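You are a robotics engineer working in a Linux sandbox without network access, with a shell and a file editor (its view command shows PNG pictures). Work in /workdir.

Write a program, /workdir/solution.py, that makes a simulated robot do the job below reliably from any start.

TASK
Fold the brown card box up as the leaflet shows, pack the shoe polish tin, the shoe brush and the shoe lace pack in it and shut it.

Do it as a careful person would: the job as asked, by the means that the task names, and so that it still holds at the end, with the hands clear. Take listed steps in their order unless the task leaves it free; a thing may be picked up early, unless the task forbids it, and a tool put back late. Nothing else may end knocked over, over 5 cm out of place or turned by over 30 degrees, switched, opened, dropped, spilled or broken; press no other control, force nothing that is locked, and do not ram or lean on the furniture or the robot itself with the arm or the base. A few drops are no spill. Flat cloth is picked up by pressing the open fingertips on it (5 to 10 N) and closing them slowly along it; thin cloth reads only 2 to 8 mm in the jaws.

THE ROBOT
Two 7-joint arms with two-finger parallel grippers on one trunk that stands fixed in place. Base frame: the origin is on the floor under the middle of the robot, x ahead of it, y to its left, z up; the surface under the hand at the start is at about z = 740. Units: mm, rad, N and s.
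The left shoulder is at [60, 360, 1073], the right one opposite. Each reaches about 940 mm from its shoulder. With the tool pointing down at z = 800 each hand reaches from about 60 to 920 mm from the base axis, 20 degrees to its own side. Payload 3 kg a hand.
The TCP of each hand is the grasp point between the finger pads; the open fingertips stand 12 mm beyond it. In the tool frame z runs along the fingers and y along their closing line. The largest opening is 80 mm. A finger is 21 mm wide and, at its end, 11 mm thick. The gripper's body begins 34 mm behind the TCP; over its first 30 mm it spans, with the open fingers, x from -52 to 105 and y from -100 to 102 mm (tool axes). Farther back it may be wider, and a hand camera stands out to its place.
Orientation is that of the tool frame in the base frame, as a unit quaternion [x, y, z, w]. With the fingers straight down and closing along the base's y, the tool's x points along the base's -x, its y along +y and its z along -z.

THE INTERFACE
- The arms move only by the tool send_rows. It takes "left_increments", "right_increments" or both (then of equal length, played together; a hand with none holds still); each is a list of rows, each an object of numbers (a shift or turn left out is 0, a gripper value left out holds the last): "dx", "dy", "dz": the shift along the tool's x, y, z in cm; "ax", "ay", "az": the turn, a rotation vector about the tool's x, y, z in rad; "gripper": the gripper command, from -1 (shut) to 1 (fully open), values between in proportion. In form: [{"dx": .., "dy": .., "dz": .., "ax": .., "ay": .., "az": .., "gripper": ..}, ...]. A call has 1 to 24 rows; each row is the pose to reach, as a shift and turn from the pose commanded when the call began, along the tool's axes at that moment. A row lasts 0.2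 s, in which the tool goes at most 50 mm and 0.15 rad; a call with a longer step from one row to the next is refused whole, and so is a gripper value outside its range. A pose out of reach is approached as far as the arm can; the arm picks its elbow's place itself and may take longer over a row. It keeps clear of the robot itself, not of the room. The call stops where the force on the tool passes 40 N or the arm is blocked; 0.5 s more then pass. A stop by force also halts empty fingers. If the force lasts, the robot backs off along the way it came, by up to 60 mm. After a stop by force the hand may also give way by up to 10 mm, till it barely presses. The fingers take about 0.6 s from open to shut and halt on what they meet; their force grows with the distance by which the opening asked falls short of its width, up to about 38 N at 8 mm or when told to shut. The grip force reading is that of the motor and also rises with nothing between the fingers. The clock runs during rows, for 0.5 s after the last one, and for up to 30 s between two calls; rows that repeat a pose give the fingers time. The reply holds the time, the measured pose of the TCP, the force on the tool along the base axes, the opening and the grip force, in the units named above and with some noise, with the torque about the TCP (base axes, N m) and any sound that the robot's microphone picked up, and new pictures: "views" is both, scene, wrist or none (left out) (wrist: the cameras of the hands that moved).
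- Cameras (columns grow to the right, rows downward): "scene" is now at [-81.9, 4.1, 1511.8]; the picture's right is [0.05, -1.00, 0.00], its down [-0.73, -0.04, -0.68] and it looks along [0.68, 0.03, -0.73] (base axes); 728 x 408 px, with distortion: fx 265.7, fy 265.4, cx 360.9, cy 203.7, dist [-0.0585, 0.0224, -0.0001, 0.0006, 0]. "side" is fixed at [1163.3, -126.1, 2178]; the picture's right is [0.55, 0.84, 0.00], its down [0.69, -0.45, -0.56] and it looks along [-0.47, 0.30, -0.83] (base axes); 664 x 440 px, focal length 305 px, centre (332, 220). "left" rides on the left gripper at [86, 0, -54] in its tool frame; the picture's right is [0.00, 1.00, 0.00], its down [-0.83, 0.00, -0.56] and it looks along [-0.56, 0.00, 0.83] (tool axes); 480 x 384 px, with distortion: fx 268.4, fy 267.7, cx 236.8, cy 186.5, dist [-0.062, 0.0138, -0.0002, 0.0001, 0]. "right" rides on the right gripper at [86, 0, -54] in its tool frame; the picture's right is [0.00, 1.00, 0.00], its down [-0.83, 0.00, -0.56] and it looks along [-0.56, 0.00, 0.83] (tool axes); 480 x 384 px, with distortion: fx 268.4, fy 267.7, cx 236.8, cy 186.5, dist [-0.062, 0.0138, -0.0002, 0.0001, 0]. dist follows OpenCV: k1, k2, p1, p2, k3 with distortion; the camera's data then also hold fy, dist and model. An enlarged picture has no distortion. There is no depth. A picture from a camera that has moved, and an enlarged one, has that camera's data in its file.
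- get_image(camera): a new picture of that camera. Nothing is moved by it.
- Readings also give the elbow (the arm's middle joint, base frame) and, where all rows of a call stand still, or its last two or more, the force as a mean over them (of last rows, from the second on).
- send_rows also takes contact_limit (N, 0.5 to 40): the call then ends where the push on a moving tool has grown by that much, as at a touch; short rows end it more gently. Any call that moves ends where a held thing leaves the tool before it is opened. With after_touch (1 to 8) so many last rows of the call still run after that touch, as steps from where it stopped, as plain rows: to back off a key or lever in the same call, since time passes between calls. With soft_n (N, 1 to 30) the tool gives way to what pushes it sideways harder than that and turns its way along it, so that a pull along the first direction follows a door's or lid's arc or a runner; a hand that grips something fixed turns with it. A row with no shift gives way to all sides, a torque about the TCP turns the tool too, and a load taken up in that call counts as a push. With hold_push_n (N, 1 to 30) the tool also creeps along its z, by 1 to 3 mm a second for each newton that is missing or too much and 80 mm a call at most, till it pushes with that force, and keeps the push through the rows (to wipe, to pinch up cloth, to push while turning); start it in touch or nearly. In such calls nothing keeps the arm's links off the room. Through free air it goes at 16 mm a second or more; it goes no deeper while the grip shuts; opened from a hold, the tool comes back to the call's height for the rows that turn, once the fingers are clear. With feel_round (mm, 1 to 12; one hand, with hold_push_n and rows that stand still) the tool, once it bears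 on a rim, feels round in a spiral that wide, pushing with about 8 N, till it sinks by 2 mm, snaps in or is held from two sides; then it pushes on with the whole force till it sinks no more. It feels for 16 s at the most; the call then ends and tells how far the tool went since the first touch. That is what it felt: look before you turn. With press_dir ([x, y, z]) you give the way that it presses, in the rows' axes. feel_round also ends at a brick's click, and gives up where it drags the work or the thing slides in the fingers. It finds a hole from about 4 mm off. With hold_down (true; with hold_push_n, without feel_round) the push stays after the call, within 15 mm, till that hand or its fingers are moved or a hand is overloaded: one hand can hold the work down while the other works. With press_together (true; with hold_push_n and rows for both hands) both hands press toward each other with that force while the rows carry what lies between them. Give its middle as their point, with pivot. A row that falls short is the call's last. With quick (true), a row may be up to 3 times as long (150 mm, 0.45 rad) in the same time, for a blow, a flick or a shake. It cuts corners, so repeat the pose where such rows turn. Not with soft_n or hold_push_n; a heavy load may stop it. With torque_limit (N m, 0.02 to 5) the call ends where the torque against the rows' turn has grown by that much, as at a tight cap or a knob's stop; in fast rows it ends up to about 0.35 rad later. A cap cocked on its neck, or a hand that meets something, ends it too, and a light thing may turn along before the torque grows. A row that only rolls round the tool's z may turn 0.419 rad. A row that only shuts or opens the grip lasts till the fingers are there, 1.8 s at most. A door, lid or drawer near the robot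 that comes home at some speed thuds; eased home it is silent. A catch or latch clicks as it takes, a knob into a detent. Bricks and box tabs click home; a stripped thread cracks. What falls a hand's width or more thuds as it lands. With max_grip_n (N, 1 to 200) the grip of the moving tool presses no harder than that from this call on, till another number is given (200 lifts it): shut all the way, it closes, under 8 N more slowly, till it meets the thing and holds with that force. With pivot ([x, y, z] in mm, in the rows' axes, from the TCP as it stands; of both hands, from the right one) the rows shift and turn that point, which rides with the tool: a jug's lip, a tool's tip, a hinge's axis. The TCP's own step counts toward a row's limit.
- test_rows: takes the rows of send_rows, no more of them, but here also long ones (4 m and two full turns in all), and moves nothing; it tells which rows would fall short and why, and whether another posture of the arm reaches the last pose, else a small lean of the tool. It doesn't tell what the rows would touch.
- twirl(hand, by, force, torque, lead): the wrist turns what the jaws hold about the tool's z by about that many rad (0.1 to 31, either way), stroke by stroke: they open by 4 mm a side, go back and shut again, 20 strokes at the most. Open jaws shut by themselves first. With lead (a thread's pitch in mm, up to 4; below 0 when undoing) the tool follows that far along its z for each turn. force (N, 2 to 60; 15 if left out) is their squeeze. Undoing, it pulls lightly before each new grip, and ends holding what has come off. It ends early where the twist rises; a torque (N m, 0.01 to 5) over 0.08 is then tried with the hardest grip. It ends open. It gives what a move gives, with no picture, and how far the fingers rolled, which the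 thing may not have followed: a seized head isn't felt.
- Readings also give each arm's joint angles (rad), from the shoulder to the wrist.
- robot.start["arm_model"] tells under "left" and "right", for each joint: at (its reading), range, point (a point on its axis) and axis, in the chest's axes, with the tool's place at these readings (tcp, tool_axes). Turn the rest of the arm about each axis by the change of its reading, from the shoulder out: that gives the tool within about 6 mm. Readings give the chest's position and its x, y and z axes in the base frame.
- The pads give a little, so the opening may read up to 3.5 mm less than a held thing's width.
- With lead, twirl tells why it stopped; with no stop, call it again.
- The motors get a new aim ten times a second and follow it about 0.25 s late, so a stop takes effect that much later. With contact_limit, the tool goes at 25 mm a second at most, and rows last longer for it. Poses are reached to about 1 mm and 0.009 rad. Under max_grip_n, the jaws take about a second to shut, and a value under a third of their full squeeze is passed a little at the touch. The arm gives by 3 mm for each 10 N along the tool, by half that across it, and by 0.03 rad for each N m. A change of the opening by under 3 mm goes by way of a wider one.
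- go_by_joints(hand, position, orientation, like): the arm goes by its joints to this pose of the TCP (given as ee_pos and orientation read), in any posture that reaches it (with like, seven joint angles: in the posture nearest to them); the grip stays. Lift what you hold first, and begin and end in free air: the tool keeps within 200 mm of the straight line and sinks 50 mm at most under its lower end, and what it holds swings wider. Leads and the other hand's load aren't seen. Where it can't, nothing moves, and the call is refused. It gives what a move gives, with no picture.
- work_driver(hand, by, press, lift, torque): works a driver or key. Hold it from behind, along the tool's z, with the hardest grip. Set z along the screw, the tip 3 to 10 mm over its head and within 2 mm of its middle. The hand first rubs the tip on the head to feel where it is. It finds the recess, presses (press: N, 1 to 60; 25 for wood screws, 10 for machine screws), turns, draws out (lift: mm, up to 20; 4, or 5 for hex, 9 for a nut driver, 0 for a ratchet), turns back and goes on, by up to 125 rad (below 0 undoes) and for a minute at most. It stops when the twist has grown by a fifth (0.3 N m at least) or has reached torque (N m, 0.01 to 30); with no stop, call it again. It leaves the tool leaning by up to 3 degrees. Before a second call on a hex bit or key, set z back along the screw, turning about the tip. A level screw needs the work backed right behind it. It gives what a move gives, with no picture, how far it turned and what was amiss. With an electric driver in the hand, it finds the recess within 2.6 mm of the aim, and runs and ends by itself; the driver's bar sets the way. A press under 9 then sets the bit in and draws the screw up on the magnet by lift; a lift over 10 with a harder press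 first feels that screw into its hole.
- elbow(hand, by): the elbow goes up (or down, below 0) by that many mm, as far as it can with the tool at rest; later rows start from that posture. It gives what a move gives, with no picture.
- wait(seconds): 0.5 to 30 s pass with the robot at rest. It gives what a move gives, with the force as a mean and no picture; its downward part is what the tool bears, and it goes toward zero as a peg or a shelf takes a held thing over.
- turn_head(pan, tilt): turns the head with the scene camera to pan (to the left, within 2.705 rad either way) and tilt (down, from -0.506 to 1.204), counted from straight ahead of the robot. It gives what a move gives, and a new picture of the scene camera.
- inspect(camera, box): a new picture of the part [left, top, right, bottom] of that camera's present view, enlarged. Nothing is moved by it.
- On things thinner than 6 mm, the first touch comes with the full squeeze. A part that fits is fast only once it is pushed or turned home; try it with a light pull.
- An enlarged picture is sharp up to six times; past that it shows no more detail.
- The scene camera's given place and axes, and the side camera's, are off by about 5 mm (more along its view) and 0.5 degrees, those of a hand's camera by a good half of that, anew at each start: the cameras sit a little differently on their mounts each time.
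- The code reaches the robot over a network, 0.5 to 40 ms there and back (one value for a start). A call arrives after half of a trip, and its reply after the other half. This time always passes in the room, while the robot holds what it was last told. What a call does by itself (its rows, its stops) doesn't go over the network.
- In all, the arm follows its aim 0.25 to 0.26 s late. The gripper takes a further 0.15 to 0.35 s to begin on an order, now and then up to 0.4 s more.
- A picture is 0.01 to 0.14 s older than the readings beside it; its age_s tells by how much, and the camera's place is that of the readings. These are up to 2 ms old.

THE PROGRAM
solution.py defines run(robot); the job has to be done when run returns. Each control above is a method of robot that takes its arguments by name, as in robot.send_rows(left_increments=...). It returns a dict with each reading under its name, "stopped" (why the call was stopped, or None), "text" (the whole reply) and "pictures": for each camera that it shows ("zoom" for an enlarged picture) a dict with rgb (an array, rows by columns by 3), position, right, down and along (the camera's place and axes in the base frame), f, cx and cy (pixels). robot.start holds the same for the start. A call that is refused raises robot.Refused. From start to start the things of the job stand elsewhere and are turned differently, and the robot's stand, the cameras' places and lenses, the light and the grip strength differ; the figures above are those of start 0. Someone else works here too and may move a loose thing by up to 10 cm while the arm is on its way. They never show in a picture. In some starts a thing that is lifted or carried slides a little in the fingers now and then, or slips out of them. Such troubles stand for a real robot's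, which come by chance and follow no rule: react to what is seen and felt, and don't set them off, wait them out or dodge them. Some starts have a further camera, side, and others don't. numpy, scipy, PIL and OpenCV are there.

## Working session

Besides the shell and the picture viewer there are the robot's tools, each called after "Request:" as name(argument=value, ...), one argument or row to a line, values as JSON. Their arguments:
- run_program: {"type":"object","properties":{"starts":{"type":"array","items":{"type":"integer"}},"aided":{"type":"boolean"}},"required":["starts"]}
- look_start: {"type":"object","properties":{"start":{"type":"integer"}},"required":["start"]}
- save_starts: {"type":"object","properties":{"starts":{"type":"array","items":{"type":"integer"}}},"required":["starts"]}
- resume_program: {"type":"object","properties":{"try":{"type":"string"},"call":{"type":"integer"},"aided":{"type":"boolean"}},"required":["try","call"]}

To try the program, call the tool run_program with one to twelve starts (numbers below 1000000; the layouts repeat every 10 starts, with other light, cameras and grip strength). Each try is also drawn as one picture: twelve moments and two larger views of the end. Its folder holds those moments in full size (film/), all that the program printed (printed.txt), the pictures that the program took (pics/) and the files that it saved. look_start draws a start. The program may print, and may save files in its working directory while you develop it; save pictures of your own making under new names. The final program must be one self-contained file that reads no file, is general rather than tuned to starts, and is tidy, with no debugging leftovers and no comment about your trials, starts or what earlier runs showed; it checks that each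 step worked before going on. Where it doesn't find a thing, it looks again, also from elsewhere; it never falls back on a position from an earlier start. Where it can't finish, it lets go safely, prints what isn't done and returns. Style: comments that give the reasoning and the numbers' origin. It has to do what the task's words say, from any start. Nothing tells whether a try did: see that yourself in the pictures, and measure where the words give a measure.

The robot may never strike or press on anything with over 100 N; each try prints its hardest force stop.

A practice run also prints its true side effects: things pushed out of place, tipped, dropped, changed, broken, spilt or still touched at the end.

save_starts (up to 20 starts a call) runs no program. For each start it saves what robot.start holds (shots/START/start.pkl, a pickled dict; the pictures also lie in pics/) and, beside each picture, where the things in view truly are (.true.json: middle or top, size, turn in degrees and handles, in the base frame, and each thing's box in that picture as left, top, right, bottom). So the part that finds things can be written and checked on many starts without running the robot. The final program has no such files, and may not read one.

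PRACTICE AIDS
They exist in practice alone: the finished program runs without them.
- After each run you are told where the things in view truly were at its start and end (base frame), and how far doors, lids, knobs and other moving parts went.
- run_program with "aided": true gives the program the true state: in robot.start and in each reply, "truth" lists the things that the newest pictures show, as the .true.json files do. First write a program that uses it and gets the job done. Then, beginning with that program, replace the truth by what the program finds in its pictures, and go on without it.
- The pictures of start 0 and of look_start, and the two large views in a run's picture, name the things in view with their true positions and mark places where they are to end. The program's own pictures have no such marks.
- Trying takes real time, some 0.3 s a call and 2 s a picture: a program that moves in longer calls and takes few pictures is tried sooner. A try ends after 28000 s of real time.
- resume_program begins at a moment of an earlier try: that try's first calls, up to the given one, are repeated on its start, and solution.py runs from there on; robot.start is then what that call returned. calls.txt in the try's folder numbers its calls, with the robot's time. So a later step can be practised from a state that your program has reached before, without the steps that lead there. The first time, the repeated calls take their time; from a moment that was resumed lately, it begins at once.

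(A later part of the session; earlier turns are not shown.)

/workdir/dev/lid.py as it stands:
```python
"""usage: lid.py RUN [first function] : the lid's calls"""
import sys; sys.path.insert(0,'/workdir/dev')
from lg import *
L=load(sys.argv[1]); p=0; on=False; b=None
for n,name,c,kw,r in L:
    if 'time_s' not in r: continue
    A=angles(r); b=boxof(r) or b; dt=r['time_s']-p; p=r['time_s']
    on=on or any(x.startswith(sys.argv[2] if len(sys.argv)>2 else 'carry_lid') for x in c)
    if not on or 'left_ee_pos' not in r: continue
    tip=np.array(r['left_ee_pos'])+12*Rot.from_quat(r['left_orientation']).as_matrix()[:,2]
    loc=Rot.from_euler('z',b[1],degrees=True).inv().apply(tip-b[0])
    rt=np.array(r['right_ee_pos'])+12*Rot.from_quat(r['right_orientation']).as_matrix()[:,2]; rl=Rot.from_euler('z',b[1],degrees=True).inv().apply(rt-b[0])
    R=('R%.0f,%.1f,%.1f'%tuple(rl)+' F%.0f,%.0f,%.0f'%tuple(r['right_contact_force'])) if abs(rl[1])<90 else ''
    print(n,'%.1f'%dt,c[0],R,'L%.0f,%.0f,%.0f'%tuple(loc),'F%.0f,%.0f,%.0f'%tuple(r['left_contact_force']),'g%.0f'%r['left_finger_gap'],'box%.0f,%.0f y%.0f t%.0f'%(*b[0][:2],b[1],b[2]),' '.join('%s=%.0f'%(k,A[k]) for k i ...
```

Request:
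run_program(
  starts=[40,41,42,43,45,47],
  aided=true,
)

```text
start 40: the program ran to its end; ended at 732 s after 299 calls; force stops 1, the hardest at 40 N; side effects: none; picture: runs/075_start40/film.png
truly, at the start (base frame, mm): brown card box middle [659.0, 35.0, 741.0], turned -127.0 degrees; shoe polish tin middle [605.0, 292.0, 749.0], turned -121.0 degrees; brown card box inside top [662.0, 33.0, 742.0], turned -127.0 degrees; shoe brush middle [641.0, -268.0, 751.0], turned -54.0 degrees; shoe lace pack middle [736.0, -251.0, 749.0], turned -92.0 degrees; brown card box left front ear middle [660.0, 158.0, 741.0], turned to -0.0 degrees (shut 90.0, open 0.0); brown card box front wall middle [600.0, 80.0, 741.0], turned to 0.0 degrees (shut 90.0, open 0.0); brown card box left outer wall middle [723.0, 121.0, 741.0], turned to -0.0 degrees (shut 90.0, open 0.0); brown card box left wall top middle [740.0, 144.0, 741.0], turned to -0.0 degrees (shut 90.0, open 0.0); brown card box left inner wall middle [757.0, 166.0, 741.0], turned to -0.0 degrees (shut 90.0, open 0.0); brown card box right front ear middle [541.0, -1.0, 741.0], turned to -0.0 degrees (shut 90.0, open 0.0); brown card box right inner wall middle [561.0, -95.0, 741.0], turned to -0.0 degrees (shut 90.0, open 0.0); brown card box right wall top middle [578.0, -73.0, 741.0], turned to -0.0 degrees (shut 90.0, open 0.0); brown card box left back ear middle [777.0, 71.0, 741.0], turned to 0.0 degrees (shut 90.0, open 0.0); brown card box right outer wall middle [595.0, -50.0, 741.0], turned to -0.0 degrees (shut 90.0, open 0.0); brown card box right back ear middle [658.0, -88.0, 741.0], turned to 0.0 degrees (shut 90.0, open 0.0)
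truly, at the end (base frame, mm): brown card box middle [593.0, 23.0, 741.0], turned -94.0 degrees; shoe polish tin middle [594.0, 60.0, 751.0], turned -122.0 degrees; brown card box inside top [597.0, 22.0, 742.0], turned -94.0 degrees; shoe brush middle [589.0, -22.0, 753.0], turned 174.0 degrees; shoe lace pack middle [591.0, 14.0, 751.0], turned 176.0 degrees; brown card box right wall top middle [587.0, -56.0, 793.0], turned to 88.2 degrees (shut 90.0, open 0.0); brown card box right back ear middle [614.0, -58.0, 765.0], turned to 89.4 degrees (shut 90.0, open 0.0); brown card box right outer wall middle [587.0, -58.0, 767.0], turned to 89.5 degrees (shut 90.0, open 0.0); brown card box right inner wall middle [587.0, -53.0, 768.0], turned to 91.0 degrees (shut 90.0, open 0.0); brown card box right lid wing middle [587.0, -50.0, 772.0], turned to 89.1 degrees (shut 90.0, open 0.0); brown card box left wall top middle [599.0, 101.0, 793.0], turned to 89.9 degrees (shut 90.0, open 0.0); brown card box right front ear middle [558.0, -54.0, 767.0], turned to 89.4 degrees (shut 90.0, open 0.0); brown card box left front ear middle [570.0, 103.0, 767.0], turned to 89.4 degrees (shut 90.0, open 0.0); brown card box left outer wall middle [600.0, 103.0, 767.0], turned to 89.5 degrees (shut 90.0, open 0.0); brown card box left lid wing middle [598.0, 95.0, 772.0], turned to 88.8 degrees (shut 90.0, open 0.0); brown card box left inner wall middle [599.0, 98.0, 768.0], turned to 89.3 degrees (shut 90.0, open 0.0)
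truly, parts that move: brown card box left front ear turns from 90 (shut) to 0 (open) degrees: -0 at the start, -3.1 to 156.8 on the way, 89.4 at the end; brown card box front wall turns from 90 (shut) to 0 (open) degrees: 0 at the start, 0 to 139 on the way, 85.4 at the end; brown card box left outer wall turns from 90 (shut) to 0 (open) degrees: -0 at the start, -2.1 to 90.7 on the way, 89.5 at the end; brown card box left wall top turns from 90 (shut) to 0 (open) degrees: -0 at the start, -0.4 to 92.3 on the way, 89.9 at the end; brown card box left inner wall turns from 90 (shut) to 0 (open) degrees: -0 at the start, -0 to 107.3 on the way, 89.3 at the end; brown card box right front ear turns from 90 (shut) to 0 (open) degrees: -0 at the start, -3.1 to 156.8 on the way, 89.4 at the end; brown card box right inner wall turns from 90 (shut) to 0 (open) degrees: -0 at the start, -0 to 109.3 on the way, 91 at the end; brown card box right wall top turns from 90 (shut) to 0 (open) degrees: -0 at the start, -0.5 to 88.2 on the way, 88.2 at the end
mode 2
The box is folded, packed and shut.

start 41: the program ran to its end; ended at 695 s after 292 calls; force stops 0; side effects: none; picture: runs/075_start41/film.png
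truly, at the start (base frame, mm): brown card box middle [640.0, 74.0, 741.0], turned -71.0 degrees; shoe polish tin middle [625.0, 293.0, 749.0], turned -71.0 degrees; brown card box inside top [644.0, 75.0, 742.0], turned -71.0 degrees; shoe brush middle [624.0, -272.0, 751.0], turned -96.0 degrees; shoe lace pack middle [733.0, -318.0, 749.0], turned -86.0 degrees; brown card box left inner wall middle [588.0, 228.0, 741.0], turned to -0.0 degrees (shut 90.0, open 0.0); brown card box left wall top middle [597.0, 202.0, 741.0], turned to -0.0 degrees (shut 90.0, open 0.0); brown card box left front ear middle [540.0, 145.0, 741.0], turned to -0.0 degrees (shut 90.0, open 0.0); brown card box left outer wall middle [606.0, 175.0, 741.0], turned to -0.0 degrees (shut 90.0, open 0.0); brown card box left back ear middle [678.0, 191.0, 741.0], turned to 0.0 degrees (shut 90.0, open 0.0); brown card box right front ear middle [603.0, -44.0, 741.0], turned to -0.0 degrees (shut 90.0, open 0.0); brown card box right inner wall middle [692.0, -81.0, 741.0], turned to -0.0 degrees (shut 90.0, open 0.0); brown card box front wall middle [570.0, 50.0, 741.0], turned to 0.0 degrees (shut 90.0, open 0.0); brown card box right wall top middle [684.0, -55.0, 741.0], turned to -0.0 degrees (shut 90.0, open 0.0); brown card box right outer wall middle [675.0, -28.0, 741.0], turned to -0.0 degrees (shut 90.0, open 0.0); brown card box left lid wing middle [753.0, 208.0, 741.0], turned to 0.0 degrees (shut 90.0, open 0.0)
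truly, at the end (base frame, mm): brown card box middle [593.0, -14.0, 741.0], turned -92.0 degrees; shoe polish tin middle [599.0, 23.0, 751.0], turned -79.0 degrees; brown card box inside top [597.0, -14.0, 742.0], turned -92.0 degrees; shoe brush middle [594.0, -58.0, 753.0], turned -179.0 degrees; shoe lace pack middle [593.0, -22.0, 751.0], turned 178.0 degrees; brown card box right wall top middle [590.0, -92.0, 793.0], turned to 88.0 degrees (shut 90.0, open 0.0); brown card box right back ear middle [618.0, -93.0, 765.0], turned to 89.4 degrees (shut 90.0, open 0.0); brown card box right outer wall middle [590.0, -95.0, 767.0], turned to 89.5 degrees (shut 90.0, open 0.0); brown card box right lid wing middle [590.0, -86.0, 772.0], turned to 88.8 degrees (shut 90.0, open 0.0); brown card box right inner wall middle [591.0, -89.0, 768.0], turned to 91.2 degrees (shut 90.0, open 0.0); brown card box left wall top middle [596.0, 65.0, 793.0], turned to 89.4 degrees (shut 90.0, open 0.0); brown card box right front ear middle [561.0, -91.0, 767.0], turned to 89.4 degrees (shut 90.0, open 0.0); brown card box left front ear middle [567.0, 66.0, 767.0], turned to 89.4 degrees (shut 90.0, open 0.0); brown card box left outer wall middle [596.0, 67.0, 767.0], turned to 89.5 degrees (shut 90.0, open 0.0); brown card box left lid wing middle [596.0, 59.0, 772.0], turned to 88.8 degrees (shut 90.0, open 0.0); brown card box left inner wall middle [596.0, 62.0, 768.0], turned to 89.8 degrees (shut 90.0, open 0.0)
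truly, parts that move: brown card box left inner wall turns from 90 (shut) to 0 (open) degrees: -0 at the start, -0 to 106 on the way, 89.8 at the end; brown card box left wall top turns from 90 (shut) to 0 (open) degrees: -0 at the start, -0.4 to 92.5 on the way, 89.4 at the end; brown card box left front ear turns from 90 (shut) to 0 (open) degrees: -0 at the start, -3.2 to 156.8 on the way, 89.4 at the end; brown card box left outer wall turns from 90 (shut) to 0 (open) degrees: -0 at the start, -2 to 90.7 on the way, 89.5 at the end; brown card box left back ear turns from 90 (shut) to 0 (open) degrees: 0 at the start, -4.5 to 153.4 on the way, 89.3 at the end; brown card box right front ear turns from 90 (shut) to 0 (open) degrees: -0 at the start, -3.2 to 157.7 on the way, 89.4 at the end; brown card box right inner wall turns from 90 (shut) to 0 (open) degrees: -0 at the start, -0 to 111.5 on the way, 91.2 at the end; brown card box front wall turns from 90 (shut) to 0 (open) degrees: 0 at the start, 0 to 139.1 on the way, 85.6 at the end
mode 2
The box is folded, packed and shut.

start 42: the program ran to its end; ended at 728 s after 312 calls; force stops 0; side effects: none; picture: runs/075_start42/film.png
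truly, at the start (base frame, mm): brown card box middle [638.0, 65.0, 741.0], turned -61.0 degrees; shoe polish tin middle [667.0, 319.0, 749.0], turned -68.0 degrees; brown card box inside top [642.0, 67.0, 742.0], turned -61.0 degrees; shoe brush middle [610.0, -318.0, 751.0], turned -91.0 degrees; shoe lace pack middle [732.0, -312.0, 749.0], turned -77.0 degrees; brown card box left wall top middle [572.0, 183.0, 741.0], turned to -0.0 degrees (shut 90.0, open 0.0); brown card box left inner wall middle [558.0, 207.0, 741.0], turned to -0.0 degrees (shut 90.0, open 0.0); brown card box left outer wall middle [586.0, 158.0, 741.0], turned to -0.0 degrees (shut 90.0, open 0.0); brown card box left front ear middle [526.0, 116.0, 741.0], turned to -0.0 degrees (shut 90.0, open 0.0); brown card box left back ear middle [653.0, 187.0, 741.0], turned to 0.0 degrees (shut 90.0, open 0.0); brown card box front wall middle [574.0, 29.0, 741.0], turned to 0.0 degrees (shut 90.0, open 0.0); brown card box right front ear middle [623.0, -57.0, 741.0], turned to -0.0 degrees (shut 90.0, open 0.0); brown card box back wall middle [703.0, 102.0, 741.0], turned to -0.0 degrees (shut 90.0, open 0.0); brown card box left lid wing middle [723.0, 218.0, 741.0], turned to 0.0 degrees (shut 90.0, open 0.0); brown card box right inner wall middle [718.0, -77.0, 741.0], turned to -0.0 degrees (shut 90.0, open 0.0); brown card box lid middle [767.0, 138.0, 741.0], turned to -0.0 degrees (shut 90.0, open 0.0)
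truly, at the end (base frame, mm): brown card box middle [593.0, 4.0, 741.0], turned -88.0 degrees; shoe polish tin middle [595.0, 43.0, 751.0], turned -82.0 degrees; brown card box inside top [597.0, 4.0, 742.0], turned -88.0 degrees; shoe brush middle [596.0, -38.0, 753.0], turned -180.0 degrees; shoe lace pack middle [591.0, -3.0, 751.0], turned -178.0 degrees; brown card box right wall top middle [596.0, -74.0, 793.0], turned to 89.4 degrees (shut 90.0, open 0.0); brown card box right back ear middle [623.0, -73.0, 765.0], turned to 89.4 degrees (shut 90.0, open 0.0); brown card box right outer wall middle [596.0, -77.0, 767.0], turned to 89.5 degrees (shut 90.0, open 0.0); brown card box right lid wing middle [595.0, -69.0, 772.0], turned to 88.8 degrees (shut 90.0, open 0.0); brown card box right inner wall middle [595.0, -72.0, 768.0], turned to 89.8 degrees (shut 90.0, open 0.0); brown card box left wall top middle [591.0, 83.0, 793.0], turned to 89.8 degrees (shut 90.0, open 0.0); brown card box right front ear middle [566.0, -75.0, 767.0], turned to 89.4 degrees (shut 90.0, open 0.0); brown card box left front ear middle [561.0, 82.0, 767.0], turned to 89.4 degrees (shut 90.0, open 0.0); brown card box left outer wall middle [591.0, 85.0, 767.0], turned to 89.5 degrees (shut 90.0, open 0.0); brown card box left lid wing middle [590.0, 77.0, 772.0], turned to 88.8 degrees (shut 90.0, open 0.0); brown card box left inner wall middle [591.0, 80.0, 768.0], turned to 89.4 degrees (shut 90.0, open 0.0)
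truly, parts that move: brown card box left wall top turns from 90 (shut) to 0 (open) degrees: -0 at the start, -0.5 to 92.3 on the way, 89.8 at the end; brown card box left inner wall turns from 90 (shut) to 0 (open) degrees: -0 at the start, -0 to 108.4 on the way, 89.4 at the end; brown card box left outer wall turns from 90 (shut) to 0 (open) degrees: -0 at the start, -2.2 to 90.7 on the way, 89.5 at the end; brown card box left front ear turns from 90 (shut) to 0 (open) degrees: -0 at the start, -2.1 to 155.1 on the way, 89.4 at the end; brown card box left back ear turns from 90 (shut) to 0 (open) degrees: 0 at the start, -4.5 to 153.4 on the way, 89.3 at the end; brown card box front wall turns from 90 (shut) to 0 (open) degrees: 0 at the start, 0 to 138.4 on the way, 85.3 at the end; brown card box right front ear turns from 90 (shut) to 0 (open) degrees: -0 at the start, -2.1 to 156 on the way, 89.4 at the end; brown card box back wall turns from 90 (shut) to 0 (open) degrees: -0 at the start, -0 to 91.5 on the way, 91.4 at the end
mode 2
The box is folded, packed and shut.

start 43: the program ran to its end; ended at 698 s after 290 calls; force stops 0; side effects: none; picture: runs/075_start43/film.png
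truly, at the start (base frame, mm): brown card box middle [647.0, 76.0, 741.0], turned -110.0 degrees; shoe polish tin middle [619.0, 326.0, 749.0], turned -111.0 degrees; brown card box inside top [651.0, 75.0, 742.0], turned -110.0 degrees; shoe brush middle [657.0, -292.0, 751.0], turned -103.0 degrees; shoe lace pack middle [726.0, -321.0, 749.0], turned -86.0 degrees; brown card box left front ear middle [612.0, 194.0, 741.0], turned to -0.0 degrees (shut 90.0, open 0.0); brown card box front wall middle [577.0, 101.0, 741.0], turned to 0.0 degrees (shut 90.0, open 0.0); brown card box left outer wall middle [683.0, 177.0, 741.0], turned to -0.0 degrees (shut 90.0, open 0.0); brown card box left wall top middle [692.0, 204.0, 741.0], turned to -0.0 degrees (shut 90.0, open 0.0); brown card box left inner wall middle [701.0, 230.0, 741.0], turned to -0.0 degrees (shut 90.0, open 0.0); brown card box right front ear middle [545.0, 7.0, 741.0], turned to -0.0 degrees (shut 90.0, open 0.0); brown card box left back ear middle [749.0, 145.0, 741.0], turned to 0.0 degrees (shut 90.0, open 0.0); brown card box right outer wall middle [611.0, -25.0, 741.0], turned to -0.0 degrees (shut 90.0, open 0.0); brown card box back wall middle [717.0, 51.0, 741.0], turned to -0.0 degrees (shut 90.0, open 0.0); brown card box right wall top middle [602.0, -51.0, 741.0], turned to -0.0 degrees (shut 90.0, open 0.0); brown card box right inner wall middle [592.0, -77.0, 741.0], turned to -0.0 degrees (shut 90.0, open 0.0)
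truly, at the end (base frame, mm): brown card box middle [591.0, -8.0, 741.0], turned -93.0 degrees; shoe polish tin middle [596.0, 30.0, 751.0], turned -119.0 degrees; brown card box inside top [595.0, -8.0, 742.0], turned -93.0 degrees; shoe brush middle [592.0, -51.0, 753.0], turned 175.0 degrees; shoe lace pack middle [588.0, -15.0, 751.0], turned 177.0 degrees; brown card box right wall top middle [588.0, -87.0, 793.0], turned to 90.6 degrees (shut 90.0, open 0.0); brown card box right back ear middle [615.0, -88.0, 765.0], turned to 89.4 degrees (shut 90.0, open 0.0); brown card box right outer wall middle [588.0, -89.0, 767.0], turned to 89.5 degrees (shut 90.0, open 0.0); brown card box right inner wall middle [588.0, -84.0, 768.0], turned to 88.6 degrees (shut 90.0, open 0.0); brown card box right lid wing middle [587.0, -79.0, 772.0], turned to 92.2 degrees (shut 90.0, open 0.0); brown card box left wall top middle [595.0, 71.0, 793.0], turned to 89.6 degrees (shut 90.0, open 0.0); brown card box right front ear middle [558.0, -85.0, 767.0], turned to 89.4 degrees (shut 90.0, open 0.0); brown card box left front ear middle [566.0, 72.0, 767.0], turned to 89.4 degrees (shut 90.0, open 0.0); brown card box left outer wall middle [595.0, 73.0, 767.0], turned to 89.5 degrees (shut 90.0, open 0.0); brown card box left lid wing middle [594.0, 65.0, 772.0], turned to 88.8 degrees (shut 90.0, open 0.0); brown card box left inner wall middle [595.0, 68.0, 768.0], turned to 89.6 degrees (shut 90.0, open 0.0)
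truly, parts that move: brown card box left front ear turns from 90 (shut) to 0 (open) degrees: -0 at the start, -4.3 to 157.4 on the way, 89.4 at the end; brown card box front wall turns from 90 (shut) to 0 (open) degrees: 0 at the start, 0 to 139.7 on the way, 85.7 at the end; brown card box left outer wall turns from 90 (shut) to 0 (open) degrees: -0 at the start, -2.1 to 90.7 on the way, 89.5 at the end; brown card box left wall top turns from 90 (shut) to 0 (open) degrees: -0 at the start, -0.2 to 92.1 on the way, 89.6 at the end; brown card box left inner wall turns from 90 (shut) to 0 (open) degrees: -0 at the start, -0 to 105.6 on the way, 89.6 at the end; brown card box right front ear turns from 90 (shut) to 0 (open) degrees: -0 at the start, -4.3 to 155.6 on the way, 89.4 at the end; brown card box left back ear turns from 90 (shut) to 0 (open) degrees: 0 at the start, -4.1 to 151.7 on the way, 89.3 at the end; brown card box right outer wall turns from 90 (shut) to 0 (open) degrees: -0 at the start, -1.9 to 91.1 on the way, 89.5 at the end
mode 1
The box is folded, packed and shut.

start 45: the program ran to its end; ended at 697 s after 288 calls; force stops 0; side effects: none; picture: runs/075_start45/film.png
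truly, at the start (base frame, mm): brown card box middle [631.0, -54.0, 741.0], turned -103.0 degrees; shoe polish tin middle [666.0, 297.0, 749.0], turned -101.0 degrees; brown card box inside top [635.0, -55.0, 742.0], turned -103.0 degrees; shoe brush middle [619.0, -309.0, 751.0], turned -75.0 degrees; shoe lace pack middle [727.0, -329.0, 749.0], turned -82.0 degrees; brown card box left front ear middle [583.0, 59.0, 741.0], turned to -0.0 degrees (shut 90.0, open 0.0); brown card box front wall middle [559.0, -37.0, 741.0], turned to 0.0 degrees (shut 90.0, open 0.0); brown card box left outer wall middle [655.0, 50.0, 741.0], turned to -0.0 degrees (shut 90.0, open 0.0); brown card box left wall top middle [662.0, 78.0, 741.0], turned to -0.0 degrees (shut 90.0, open 0.0); brown card box left inner wall middle [668.0, 105.0, 741.0], turned to -0.0 degrees (shut 90.0, open 0.0); brown card box right inner wall middle [594.0, -212.0, 741.0], turned to -0.0 degrees (shut 90.0, open 0.0); brown card box right front ear middle [537.0, -134.0, 741.0], turned to -0.0 degrees (shut 90.0, open 0.0); brown card box right wall top middle [600.0, -185.0, 741.0], turned to -0.0 degrees (shut 90.0, open 0.0); brown card box right outer wall middle [606.0, -158.0, 741.0], turned to -0.0 degrees (shut 90.0, open 0.0); brown card box left back ear middle [724.0, 26.0, 741.0], turned to 0.0 degrees (shut 90.0, open 0.0); brown card box back wall middle [703.0, -71.0, 741.0], turned to -0.0 degrees (shut 90.0, open 0.0)
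truly, at the end (base frame, mm): brown card box middle [593.0, -10.0, 741.0], turned -90.0 degrees; shoe polish tin middle [585.0, 26.0, 751.0], turned -98.0 degrees; brown card box inside top [597.0, -10.0, 742.0], turned -90.0 degrees; shoe brush middle [591.0, -55.0, 753.0], turned -180.0 degrees; shoe lace pack middle [585.0, -18.0, 751.0], turned -180.0 degrees; brown card box right wall top middle [593.0, -89.0, 793.0], turned to 87.4 degrees (shut 90.0, open 0.0); brown card box right back ear middle [620.0, -89.0, 765.0], turned to 89.4 degrees (shut 90.0, open 0.0); brown card box right outer wall middle [593.0, -91.0, 767.0], turned to 89.5 degrees (shut 90.0, open 0.0); brown card box right inner wall middle [593.0, -86.0, 768.0], turned to 91.8 degrees (shut 90.0, open 0.0); brown card box right lid wing middle [592.0, -82.0, 772.0], turned to 92.2 degrees (shut 90.0, open 0.0); brown card box left wall top middle [593.0, 69.0, 793.0], turned to 90.5 degrees (shut 90.0, open 0.0); brown card box right front ear middle [563.0, -89.0, 767.0], turned to 89.4 degrees (shut 90.0, open 0.0); brown card box left front ear middle [564.0, 69.0, 767.0], turned to 89.4 degrees (shut 90.0, open 0.0); brown card box left outer wall middle [593.0, 71.0, 767.0], turned to 89.5 degrees (shut 90.0, open 0.0); brown card box left lid wing middle [592.0, 63.0, 772.0], turned to 88.8 degrees (shut 90.0, open 0.0); brown card box left inner wall middle [593.0, 66.0, 768.0], turned to 88.7 degrees (shut 90.0, open 0.0)
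truly, parts that move: brown card box left front ear turns from 90 (shut) to 0 (open) degrees: -0 at the start, -2.7 to 156.1 on the way, 89.4 at the end; brown card box front wall turns from 90 (shut) to 0 (open) degrees: 0 at the start, 0 to 138.8 on the way, 85.7 at the end; brown card box left outer wall turns from 90 (shut) to 0 (open) degrees: -0 at the start, -2 to 90.7 on the way, 89.5 at the end; brown card box left wall top turns from 90 (shut) to 0 (open) degrees: -0 at the start, -0.2 to 92.6 on the way, 90.5 at the end; brown card box left inner wall turns from 90 (shut) to 0 (open) degrees: -0 at the start, -0 to 108.3 on the way, 88.7 at the end; brown card box right inner wall turns from 90 (shut) to 0 (open) degrees: -0 at the start, -0 to 116.1 on the way, 91.8 at the end; brown card box right front ear turns from 90 (shut) to 0 (open) degrees: -0 at the start, -2.7 to 156.5 on the way, 89.4 at the end; brown card box right wall top turns from 90 (shut) to 0 (open) degrees: -0 at the start, -0.5 to 88.9 on the way, 87.4 at the end
mode 3
The box is folded, packed and shut.

start 47: the program ran to its end; ended at 691 s after 291 calls; force stops 0; side effects: none; picture: runs/075_start47/film.png
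truly, at the start (base frame, mm): brown card box middle [633.0, -49.0, 741.0], turned -105.0 degrees; shoe polish tin middle [669.0, 330.0, 749.0], turned -91.0 degrees; brown card box inside top [637.0, -50.0, 742.0], turned -105.0 degrees; shoe brush middle [623.0, -312.0, 751.0], turned -101.0 degrees; shoe lace pack middle [736.0, -328.0, 749.0], turned -91.0 degrees; brown card box left inner wall middle [674.0, 109.0, 741.0], turned to -0.0 degrees (shut 90.0, open 0.0); brown card box right inner wall middle [592.0, -206.0, 741.0], turned to -0.0 degrees (shut 90.0, open 0.0); brown card box left wall top middle [667.0, 82.0, 741.0], turned to -0.0 degrees (shut 90.0, open 0.0); brown card box right front ear middle [538.0, -126.0, 741.0], turned to -0.0 degrees (shut 90.0, open 0.0); brown card box right wall top middle [599.0, -180.0, 741.0], turned to -0.0 degrees (shut 90.0, open 0.0); brown card box left front ear middle [588.0, 66.0, 741.0], turned to -0.0 degrees (shut 90.0, open 0.0); brown card box left outer wall middle [660.0, 55.0, 741.0], turned to -0.0 degrees (shut 90.0, open 0.0); brown card box right outer wall middle [606.0, -152.0, 741.0], turned to -0.0 degrees (shut 90.0, open 0.0); brown card box left back ear middle [729.0, 29.0, 741.0], turned to 0.0 degrees (shut 90.0, open 0.0); brown card box right back ear middle [679.0, -163.0, 741.0], turned to 0.0 degrees (shut 90.0, open 0.0); brown card box front wall middle [561.0, -30.0, 741.0], turned to 0.0 degrees (shut 90.0, open 0.0)
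truly, at the end (base frame, mm): brown card box middle [594.0, 15.0, 741.0], turned -89.0 degrees; shoe polish tin middle [595.0, 53.0, 751.0], turned -96.0 degrees; brown card box inside top [598.0, 15.0, 742.0], turned -89.0 degrees; shoe brush middle [596.0, -28.0, 753.0], turned -178.0 degrees; shoe lace pack middle [591.0, 7.0, 751.0], turned -179.0 degrees; brown card box right wall top middle [595.0, -64.0, 793.0], turned to 86.2 degrees (shut 90.0, open 0.0); brown card box right back ear middle [622.0, -63.0, 765.0], turned to 89.4 degrees (shut 90.0, open 0.0); brown card box right outer wall middle [595.0, -66.0, 767.0], turned to 89.5 degrees (shut 90.0, open 0.0); brown card box right inner wall middle [595.0, -61.0, 768.0], turned to 93.0 degrees (shut 90.0, open 0.0); brown card box right lid wing middle [594.0, -58.0, 772.0], turned to 88.8 degrees (shut 90.0, open 0.0); brown card box left wall top middle [592.0, 94.0, 793.0], turned to 89.0 degrees (shut 90.0, open 0.0); brown card box right front ear middle [566.0, -64.0, 767.0], turned to 89.4 degrees (shut 90.0, open 0.0); brown card box left front ear middle [562.0, 93.0, 767.0], turned to 89.4 degrees (shut 90.0, open 0.0); brown card box left outer wall middle [592.0, 96.0, 767.0], turned to 89.5 degrees (shut 90.0, open 0.0); brown card box left lid wing middle [591.0, 88.0, 772.0], turned to 88.8 degrees (shut 90.0, open 0.0); brown card box left inner wall middle [592.0, 91.0, 768.0], turned to 90.2 degrees (shut 90.0, open 0.0)
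truly, parts that move: brown card box left inner wall turns from 90 (shut) to 0 (open) degrees: -0 at the start, -0 to 107.4 on the way, 90.2 at the end; brown card box right inner wall turns from 90 (shut) to 0 (open) degrees: -0 at the start, -0 to 108.2 on the way, 93 at the end; brown card box left wall top turns from 90 (shut) to 0 (open) degrees: -0 at the start, -0.3 to 91 on the way, 89 at the end; brown card box right front ear turns from 90 (shut) to 0 (open) degrees: -0 at the start, -3.5 to 155.4 on the way, 89.4 at the end; brown card box right wall top turns from 90 (shut) to 0 (open) degrees: -0 at the start, -0.4 to 87.7 on the way, 86.2 at the end; brown card box left front ear turns from 90 (shut) to 0 (open) degrees: -0 at the start, -3.5 to 155.4 on the way, 89.4 at the end; brown card box left outer wall turns from 90 (shut) to 0 (open) degrees: -0 at the start, -2 to 90.7 on the way, 89.5 at the end; brown card box right outer wall turns from 90 (shut) to 0 (open) degrees: -0 at the start, -2.2 to 91.1 on the way, 89.5 at the end
mode 2
The box is folded, packed and shut.
```

```bash
cd /workdir; grep -a NOTE runs/075_*/dev.txt | grep -av "None \['heard: click'\]" | cut -c1-260; for r in 40 43 45; do echo == $r; python3 dev/lid.py 075_start$r steady | cut -c1-125; done
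```

```text
runs/075_start40/dev.txt:   NOTE 52 ['lift_back:14', 'raise_back:4'] stopped in row 2 (left hand): the force on the tool passed its limit at 40 N (the readings are from after the stop); the commanded pose is now the measured one []
runs/075_start42/dev.txt:   NOTE 175 ['carry:2', 'put_in:14'] stopped in row 16 (left hand): the held thing left the tool; the commanded pose is now the measured one []
runs/075_start42/dev.txt:   NOTE 185 ['carry:2', 'put_in:14'] stopped in row 8 (left hand): the held thing left the tool; the commanded pose is now the measured one []
== 40
261 4.8 steady:5  L48,-1,143 F-2,-2,1 g38 box592,23 y-4 t0 bW=84 Lid=1 tuck=100 
262 1.7 steady:7 R-6,-76.9,66.5 F-0,-1,-0 L48,-1,143 F-0,0,2 g38 box592,23 y-4 t0 bW=84 Lid=1 tuck=100 
263 1.8 bear_down:3 R-6,-76.9,64.7 F0,-0,2 L48,-1,143 F-0,1,2 g38 box592,23 y-4 t0 bW=84 Lid=1 tuck=100 
264 1.7 bear_down:3 R-6,-76.9,64.6 F-0,0,3 L48,-1,143 F-1,0,2 g38 box592,23 y-4 t0 bW=84 Lid=1 tuck=100 
265 1.8 bear_down:3 R-6,-76.4,64.5 F-0,0,7 L48,-1,143 F-1,0,0 g38 box592,23 y-4 t0 bW=84 Lid=1 tuck=99 
266 1.7 bear_down:3 R-6,-76.2,64.6 F-2,1,11 L48,-1,143 F-0,0,1 g38 box592,23 y-4 t0 bW=84 Lid=1 tuck=99 
268 3.0 carry_lid:3 R-7,-76.4,64.6 F-1,1,11 L2,0,112 F-0,-1,3 g37 box593,23 y-4 t0 Lid=25 tuck=113 
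269 1.8 carry_lid:3 R-7,-76.3,64.5 F-0,-0,11 L-15,1,85 F-0,-1,1 g38 box593,23 y-4 t0 Lid=49 tuck=119 
270 3.7 lower_:4 R-7,-76.3,64.6 F-1,0,11 L-35,1,107 F0,-1,2 g80 box593,23 y-4 t0 Lid=49 tuck=66 
271 1.6 lower_:5 R-7,-76.3,64.5 F-1,-0,11 L-46,0,85 F2,1,0 g80 box593,23 y-4 t0 Lid=75 tuck=66 
272 3.5 lower_:5 R-7,-76.3,64.5 F-2,0,11 L-46,0,86 F2,-0,1 g80 box593,23 y-4 t0 Lid=75 tuck=66 
273 0.7 leave_lid:2 R-7,-76.3,64.5 F-1,0,10 L-46,0,86 F1,-0,2 g80 box593,23 y-4 t0 Lid=75 tuck=66 
274 3.2 leave_lid:3 R-7,-76.3,64.5 F-1,1,11 L28,-1,210 F-0,-0,0 g80 box593,23 y-4 t0 bW=92 Lid=44 tuck=66 
275 4.3 leave_lid:4 R-6,-76.8,64.2 F-1,0,11 L-46,216,120 F-0,-0,0 g0 box593,23 y-4 t0 bW=92 Lid=44 tuck=66 
276 1.2 leave_lid:5 R-7,-85.4,80.2 F0,0,0 L-46,216,120 F0,0,0 g0 box593,23 y-4 t0 bW=92 Lid=44 tuck=66 
277 1.5 look_at_lid:7  L-46,216,120 F-0,0,-0 g0 box593,23 y-4 t0  
278 6.2 steady:5  L-46,216,120 F-0,0,0 g0 box593,23 y-4 t0 bW=92 Lid=44 tuck=66 
279 1.8 steady:7 R-8,-78.5,65.5 F0,0,-0 L-46,216,120 F0,-1,-0 g0 box593,23 y-4 t0 bW=92 Lid=44 tuck=66 
280 1.7 bear_down:3 R-7,-78.9,64.3 F0,0,0 L-46,216,120 F-0,-0,0 g0 box593,23 y-4 t0 bW=92 Lid=44 tuck=66 
281 1.8 bear_down:3 R-7,-78.7,64.2 F0,0,4 L-46,216,120 F0,1,1 g0 box593,23 y-4 t0 bW=92 Lid=44 tuck=66 
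282 1.7 bear_down:3 R-7,-78.3,64.2 F-1,1,5 L-46,216,120 F0,-0,-0 g0 box593,23 y-4 t0 bW=92 Lid=44 tuck=66 
283 1.8 bear_down:3 R-7,-78.4,64.1 F-1,-1,8 L-46,216,120 F0,0,-0 g0 box593,23 y-4 t0 bW=92 Lid=44 tuck=66 
284 4.7 catch_lid:3 R-7,-78.6,64.1 F-1,0,9 L29,-0,210 F0,-0,1 g80 box593,23 y-4 t0 bW=92 Lid=44 tuck=66 
285 4.9 carry_lid:3 R-7,-78.3,64.5 F0,0,8 L-34,-1,106 F-1,-1,1 g80 box593,23 y-4 t0 Lid=50 tuck=66 
286 5.3 carry_lid:3 R-7,-78.5,64.5 F-0,0,8 L-15,-1,84 F-2,0,1 g37 box593,23 y-4 t0 Lid=54 tuck=119 
287 0.9 carry_lid:3 R-5,-78.5,64.5 F-0,0,8 L-19,-1,78 F-1,0,0 g37 box593,23 y-5 t0 Lid=58 tuck=117 
288 1.7 carry_lid:3 R-5,-78.6,64.5 F0,-0,9 L-24,-2,70 F-2,0,0 g37 box593,23 y-5 t0 Lid=67 tuck=110 
289 1.7 carry_lid:3 R-6,-78.4,64.5 F0,1,8 L-36,-1,70 F0,-1,0 g55 box593,23 y-4 t0 Lid=69 tuck=100 
290 1.7 lower_lid:6 R-6,-78.4,64.5 F-1,-0,7 L-40,-1,59 F1,0,1 g55 box593,23 y-4 t0 Lid=90 tuck=89 
291 1.7 bear_down:3 R-6,-78.5,64.5 F-0,-0,7 L-40,-1,58 F1,1,3 g55 box593,23 y-4 t0 Lid=91 tuck=88 
292 1.8 bear_down:3 R-6,-78.5,64.5 F1,0,8 L-40,-1,57 F-2,1,7 g54 box593,23 y-4 t0 Lid=91 tuck=88 
293 4.5 lower_lid:8 R-6,-77.6,64.5 F0,-0,7 L-40,0,57 F-2,0,5 g54 box593,22 y-4 t0 Lid=91 tuck=88 
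294 2.6 lower_lid:9 R-6,-77.5,64.5 F0,0,9 L-40,1,95 F0,0,-0 g54 box593,22 y-4 t0 bW=91 Lid=91 tuck=88 
295 1.3 leave_lid:2 R-6,-77.5,64.5 F-1,-0,8 L-40,1,95 F-0,-0,0 g80 box593,22 y-4 t0 Lid=91 tuck=88 
296 2.9 leave_lid:3 R-6,-78.5,64.5 F-1,-0,8 L27,-1,210 F-1,0,-1 g80 box593,23 y-4 t0 bW=91 Lid=91 tuck=88 
297 4.5 leave_lid:4 R-6,-78.4,64.5 F-1,0,8 L-45,214,118 F-1,0,-0 g0 box593,23 y-4 t0 bW=91 Lid=91 tuck=88 
298 1.2 leave_lid:5 R-7,-87.0,80.1 F0,0,-1 L-45,214,118 F0,-0,-0 g0 box593,23 y-4 t0 bW=91 Lid=91 tuck=88 
299 1.5 look_at_lid:7  L-45,214,118 F1,-1,1 g0 box593,23 y-4 t0  
== 43
255 5.1 steady:5  L50,1,143 F-0,-0,2 g37 box594,-6 y-3 t0 bW=83 Lid=1 tuck=100 
256 1.7 steady:7 R-6,-77.0,65.9 F-0,1,1 L50,1,143 F1,1,2 g37 box594,-6 y-3 t0 bW=83 Lid=1 tuck=100 
257 1.8 bear_down:3 R-6,-77.0,65.8 F0,-0,-1 L50,1,143 F1,-0,2 g37 box594,-6 y-3 t0 bW=83 Lid=1 tuck=100 
258 1.7 bear_down:3 R-6,-76.6,64.5 F-0,-0,3 L50,0,143 F-1,-1,1 g37 box594,-6 y-3 t0 bW=83 Lid=1 tuck=100 
259 1.7 bear_down:3 R-6,-76.3,64.4 F0,1,6 L49,0,143 F0,-0,2 g37 box594,-6 y-3 t0 bW=83 Lid=1 tuck=100 
260 1.7 bear_down:3 R-6,-76.1,64.2 F1,0,11 L49,0,143 F-0,-1,2 g37 box594,-6 y-3 t0 bW=83 Lid=1 tuck=99 
262 3.0 carry_lid:3 R-6,-75.8,64.3 F1,1,12 L2,1,111 F0,0,2 g37 box594,-6 y-3 t0 bW=92 Lid=24 tuck=115 
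263 1.7 carry_lid:3 R-6,-75.8,64.3 F1,0,12 L-15,1,85 F0,0,0 g37 box594,-6 y-3 t0 Lid=49 tuck=121 
264 1.9 leave_lid:2 R-5,-75.8,64.3 F1,-0,12 L-14,1,85 F0,0,1 g80 box593,-6 y-3 t0 Lid=29 tuck=74 
265 2.9 leave_lid:3 R-5,-74.5,64.3 F0,1,12 L32,2,210 F1,0,-0 g80 box593,-7 y-3 t0 bW=92 Lid=17 tuck=63 
266 4.3 leave_lid:4 R-5,-74.5,64.3 F-2,-0,13 L-45,216,120 F1,0,1 g0 box593,-7 y-3 t0 bW=92 Lid=17 tuck=63 
267 1.1 leave_lid:5 R-6,-83.2,81.1 F0,-0,0 L-45,216,120 F-0,1,-0 g0 box593,-7 y-3 t0 bW=92 Lid=17 tuck=63 
268 1.6 look_at_lid:7  L-45,216,120 F-0,0,0 g0 box593,-7 y-3 t0 Lid=17 
269 5.9 steady:5  L-45,216,120 F1,-0,0 g0 box593,-7 y-3 t0 bW=92 Lid=17 tuck=63 
270 1.8 steady:7 R-5,-77.0,66.9 F0,0,0 L-45,216,120 F0,0,-0 g0 box593,-7 y-3 t0 bW=92 Lid=17 tuck=63 
271 1.7 bear_down:3 R-6,-77.7,65.0 F0,-0,0 L-45,216,120 F-0,0,0 g0 box593,-7 y-3 t0 bW=92 Lid=17 tuck=63 
272 1.7 bear_down:3 R-6,-77.5,64.5 F0,-1,2 L-45,216,120 F0,1,0 g0 box593,-7 y-3 t0 bW=92 Lid=17 tuck=63 
273 1.8 bear_down:3 R-6,-77.1,64.2 F-0,-0,6 L-45,216,120 F0,0,0 g0 box593,-7 y-3 t0 bW=92 Lid=17 tuck=63 
274 1.7 bear_down:3 R-6,-77.1,64.1 F-1,-0,9 L-45,216,120 F-0,0,0 g0 box593,-7 y-3 t0 bW=92 Lid=17 tuck=63 
275 4.5 catch_lid:3 R-6,-77.4,64.2 F-0,0,10 L29,1,211 F0,1,-0 g80 box593,-7 y-3 t0 bW=91 Lid=17 tuck=63 
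276 4.8 carry_lid:3 R-6,-77.2,64.1 F0,1,9 L-32,0,106 F-0,0,1 g80 box593,-7 y-3 t0 Lid=48 tuck=63 
277 5.2 carry_lid:3 R-5,-77.0,64.1 F0,1,9 L-13,0,85 F-1,1,2 g37 box592,-7 y-3 t0 Lid=48 tuck=121 
278 1.5 carry_lid:3 R-5,-77.0,64.1 F-2,-0,10 L-15,0,78 F1,-1,2 g34 box592,-7 y-3 t0 Lid=55 tuck=127 
279 2.1 carry_lid:3 R-5,-77.0,64.1 F0,-0,9 L-21,1,70 F0,-1,1 g37 box592,-7 y-3 t0 Lid=64 tuck=118 
280 1.8 carry_lid:3 R-5,-77.0,64.1 F-0,-0,9 L-33,-0,69 F0,2,1 g55 box592,-7 y-3 t0 Lid=68 tuck=101 
281 1.6 lower_lid:6 R-5,-76.9,64.2 F-0,0,8 L-37,1,60 F0,0,0 g55 box592,-7 y-3 t0 Lid=90 tuck=89 
282 1.7 bear_down:3 R-5,-77.1,64.1 F0,1,9 L-37,1,58 F-1,1,5 g54 box592,-7 y-3 t0 Lid=91 tuck=88 
283 1.7 bear_down:3 R-5,-77.1,64.1 F1,-0,9 L-37,1,58 F0,1,6 g54 box592,-7 y-3 t0 Lid=91 tuck=88 
284 4.6 lower_lid:8 R-5,-77.1,64.1 F-1,-1,9 L-37,1,58 F1,0,5 g54 box592,-7 y-3 t0 Lid=91 tuck=88 
285 2.5 lower_lid:9 R-5,-77.1,64.1 F-1,-1,9 L-38,1,94 F0,0,0 g55 box592,-7 y-3 t0 Lid=91 tuck=88 
286 1.1 leave_lid:2 R-5,-77.1,64.1 F0,0,9 L-38,1,95 F0,-1,-1 g79 box592,-7 y-3 t0 Lid=91 tuck=88 
287 2.9 leave_lid:3 R-5,-77.1,64.1 F0,0,8 L30,-0,210 F0,0,-0 g79 box592,-7 y-3 t0 bW=92 Lid=91 tuck=89 
288 4.9 leave_lid:4 R-5,-77.2,64.1 F-0,0,8 L-44,215,119 F-0,-0,-1 g0 box592,-7 y-3 t0 bW=92 Lid=91 tuck=89 
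289 1.1 leave_lid:5 R-5,-83.8,80.4 F0,-0,0 L-43,216,119 F0,0,-1 g0 box591,-8 y-3 t0 bW=92 Lid=91 tuck=89 
290 1.5 look_at_lid:7  L-44,216,119 F-0,0,-0 g0 box591,-8 y-3 t0  
== 45
253 5.0 steady:5  L50,2,143 F-0,1,2 g37 box597,-12 y-3 t0 bW=84 Lid=0 tuck=100 
254 1.8 steady:7 R-6,-78.0,66.9 F0,0,0 L50,2,143 F0,-0,2 g37 box597,-12 y-3 t0 bW=84 Lid=0 tuck=100 
255 1.7 bear_down:3 R-5,-78.0,65.5 F0,-2,0 L50,2,143 F-0,0,1 g37 box597,-12 y-3 t0 bW=84 Lid=0 tuck=100 
256 1.7 bear_down:3 R-5,-78.1,64.7 F0,1,2 L50,2,143 F1,0,3 g37 box597,-12 y-3 t0 bW=84 Lid=0 tuck=100 
257 1.8 bear_down:3 R-5,-77.5,64.3 F-1,-0,6 L50,2,143 F-1,-0,2 g37 box597,-12 y-3 t0 bW=84 Lid=0 tuck=100 
258 1.7 bear_down:3 R-5,-77.1,64.2 F-1,-1,9 L50,2,143 F0,1,2 g37 box597,-12 y-3 t0 bW=84 Lid=0 tuck=100 
260 3.0 carry_lid:3 R-5,-77.2,64.2 F-1,-1,9 L3,0,112 F0,1,1 g37 box597,-12 y-3 t0 bW=92 Lid=24 tuck=114 
261 1.9 carry_lid:3 R-5,-77.1,64.2 F-1,-1,8 L-14,-0,86 F-0,0,2 g37 box597,-12 y-3 t0 Lid=48 tuck=120 
262 1.1 carry_lid:3 R-5,-77.1,64.2 F0,0,9 L-20,-1,75 F1,1,1 g38 box597,-12 y-3 t0 Lid=59 tuck=118 
263 1.7 leave_lid:2 R-5,-77.1,64.2 F-1,-0,9 L-19,-1,75 F-1,1,1 g80 box597,-12 y-3 t0 Lid=39 tuck=72 
264 3.1 leave_lid:3 R-5,-77.1,64.2 F-2,-0,9 L30,1,212 F-0,-0,-0 g80 box597,-12 y-3 t0 bW=92 Lid=21 tuck=62 
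265 4.3 leave_lid:4 R-5,-77.8,64.3 F0,-0,8 L-47,215,121 F0,1,0 g0 box597,-12 y-3 t0 bW=92 Lid=21 tuck=62 
266 1.2 leave_lid:5 R-5,-86.4,81.5 F-0,1,1 L-47,215,121 F-1,-0,0 g0 box597,-12 y-3 t0 bW=92 Lid=21 tuck=62 
267 1.5 look_at_lid:7  L-47,214,121 F0,-0,1 g0 box597,-12 y-3 t0  
268 7.2 steady:5  L-47,214,121 F0,-0,0 g0 box597,-12 y-3 t0 bW=92 Lid=21 tuck=62 
269 1.7 steady:7 R-4,-79.4,65.0 F-0,0,0 L-47,214,121 F0,-0,-0 g0 box597,-12 y-3 t0 bW=92 Lid=21 tuck=62 
270 1.8 bear_down:3 R-6,-79.2,64.4 F1,-0,2 L-47,214,121 F-0,0,-1 g0 box597,-12 y-3 t0 bW=92 Lid=21 tuck=62 
271 1.7 bear_down:3 R-5,-79.1,64.4 F0,-1,4 L-47,214,121 F1,-1,1 g0 box597,-12 y-3 t0 bW=92 Lid=21 tuck=62 
272 1.7 bear_down:3 R-4,-78.6,64.4 F-0,-1,9 L-47,214,121 F1,-0,-0 g0 box597,-12 y-3 t0 bW=92 Lid=21 tuck=62 
273 4.6 catch_lid:3 R-4,-78.6,64.4 F-0,-1,9 L29,-0,210 F0,-0,0 g79 box597,-12 y-3 t0 bW=91 Lid=21 tuck=62 
274 4.7 carry_lid:3 R-4,-78.6,64.4 F-0,-1,8 L-32,-1,106 F1,1,0 g79 box597,-12 y-3 t0 Lid=49 tuck=62 
275 5.9 carry_lid:3 R-5,-79.5,64.1 F-0,-0,8 L-13,-1,85 F-1,1,1 g37 box595,-11 y-1 t0 Lid=48 tuck=123 
276 0.9 carry_lid:3 R-5,-79.5,64.1 F-0,-0,9 L-16,-1,79 F-2,0,2 g37 box595,-11 y-1 t0 Lid=54 tuck=123 
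277 1.1 carry_lid:3 R-5,-79.4,64.1 F0,-0,8 L-21,-1,70 F0,-0,2 g37 box595,-11 y-1 t0 Lid=64 tuck=118 
278 1.8 carry_lid:3 R-4,-80.3,64.1 F-1,0,9 L-31,-1,71 F1,0,2 g55 box593,-10 y0 t0 Lid=66 tuck=101 
279 1.5 lower_lid:6 R-4,-80.3,64.1 F-1,-1,9 L-36,-2,59 F-1,-1,1 g54 box593,-10 y0 t0 Lid=91 tuck=89 
280 1.7 bear_down:3 R-4,-80.3,64.1 F-1,0,7 L-35,-1,58 F0,1,2 g55 box593,-10 y0 t0 Lid=91 tuck=88 
281 1.8 bear_down:3 R-4,-80.3,64.1 F1,-1,8 L-35,-1,58 F-2,1,6 g54 box593,-10 y0 t0 Lid=91 tuck=88 
282 4.5 lower_lid:8 R-4,-80.4,64.1 F0,-0,7 L-35,-1,58 F-2,2,5 g54 box593,-10 y0 t0 Lid=91 tuck=88 
283 2.5 lower_lid:9 R-4,-80.3,64.0 F1,0,8 L-36,-1,94 F-0,-0,-0 g55 box593,-10 y0 t0 Lid=91 tuck=88 
284 1.1 leave_lid:2 R-4,-80.3,64.1 F-0,0,8 L-36,-1,94 F-0,0,1 g80 box593,-10 y0 t0 Lid=91 tuck=88 
285 3.0 leave_lid:3 R-4,-80.3,64.1 F1,1,7 L34,-4,210 F-1,1,-1 g80 box593,-10 y0 t0 bW=91 Lid=91 tuck=88 
286 4.9 leave_lid:4 R-4,-80.5,64.1 F1,0,8 L-32,215,120 F0,0,-0 g0 box593,-10 y0 t0 bW=91 Lid=91 tuck=89 
287 1.2 leave_lid:5 R-5,-88.8,81.8 F-0,-0,0 L-32,215,120 F-0,1,0 g0 box593,-10 y0 t0 bW=91 Lid=91 tuck=89 
288 1.5 look_at_lid:7  L-32,215,120 F-0,-1,0 g0 box593,-10 y0 t0  
```

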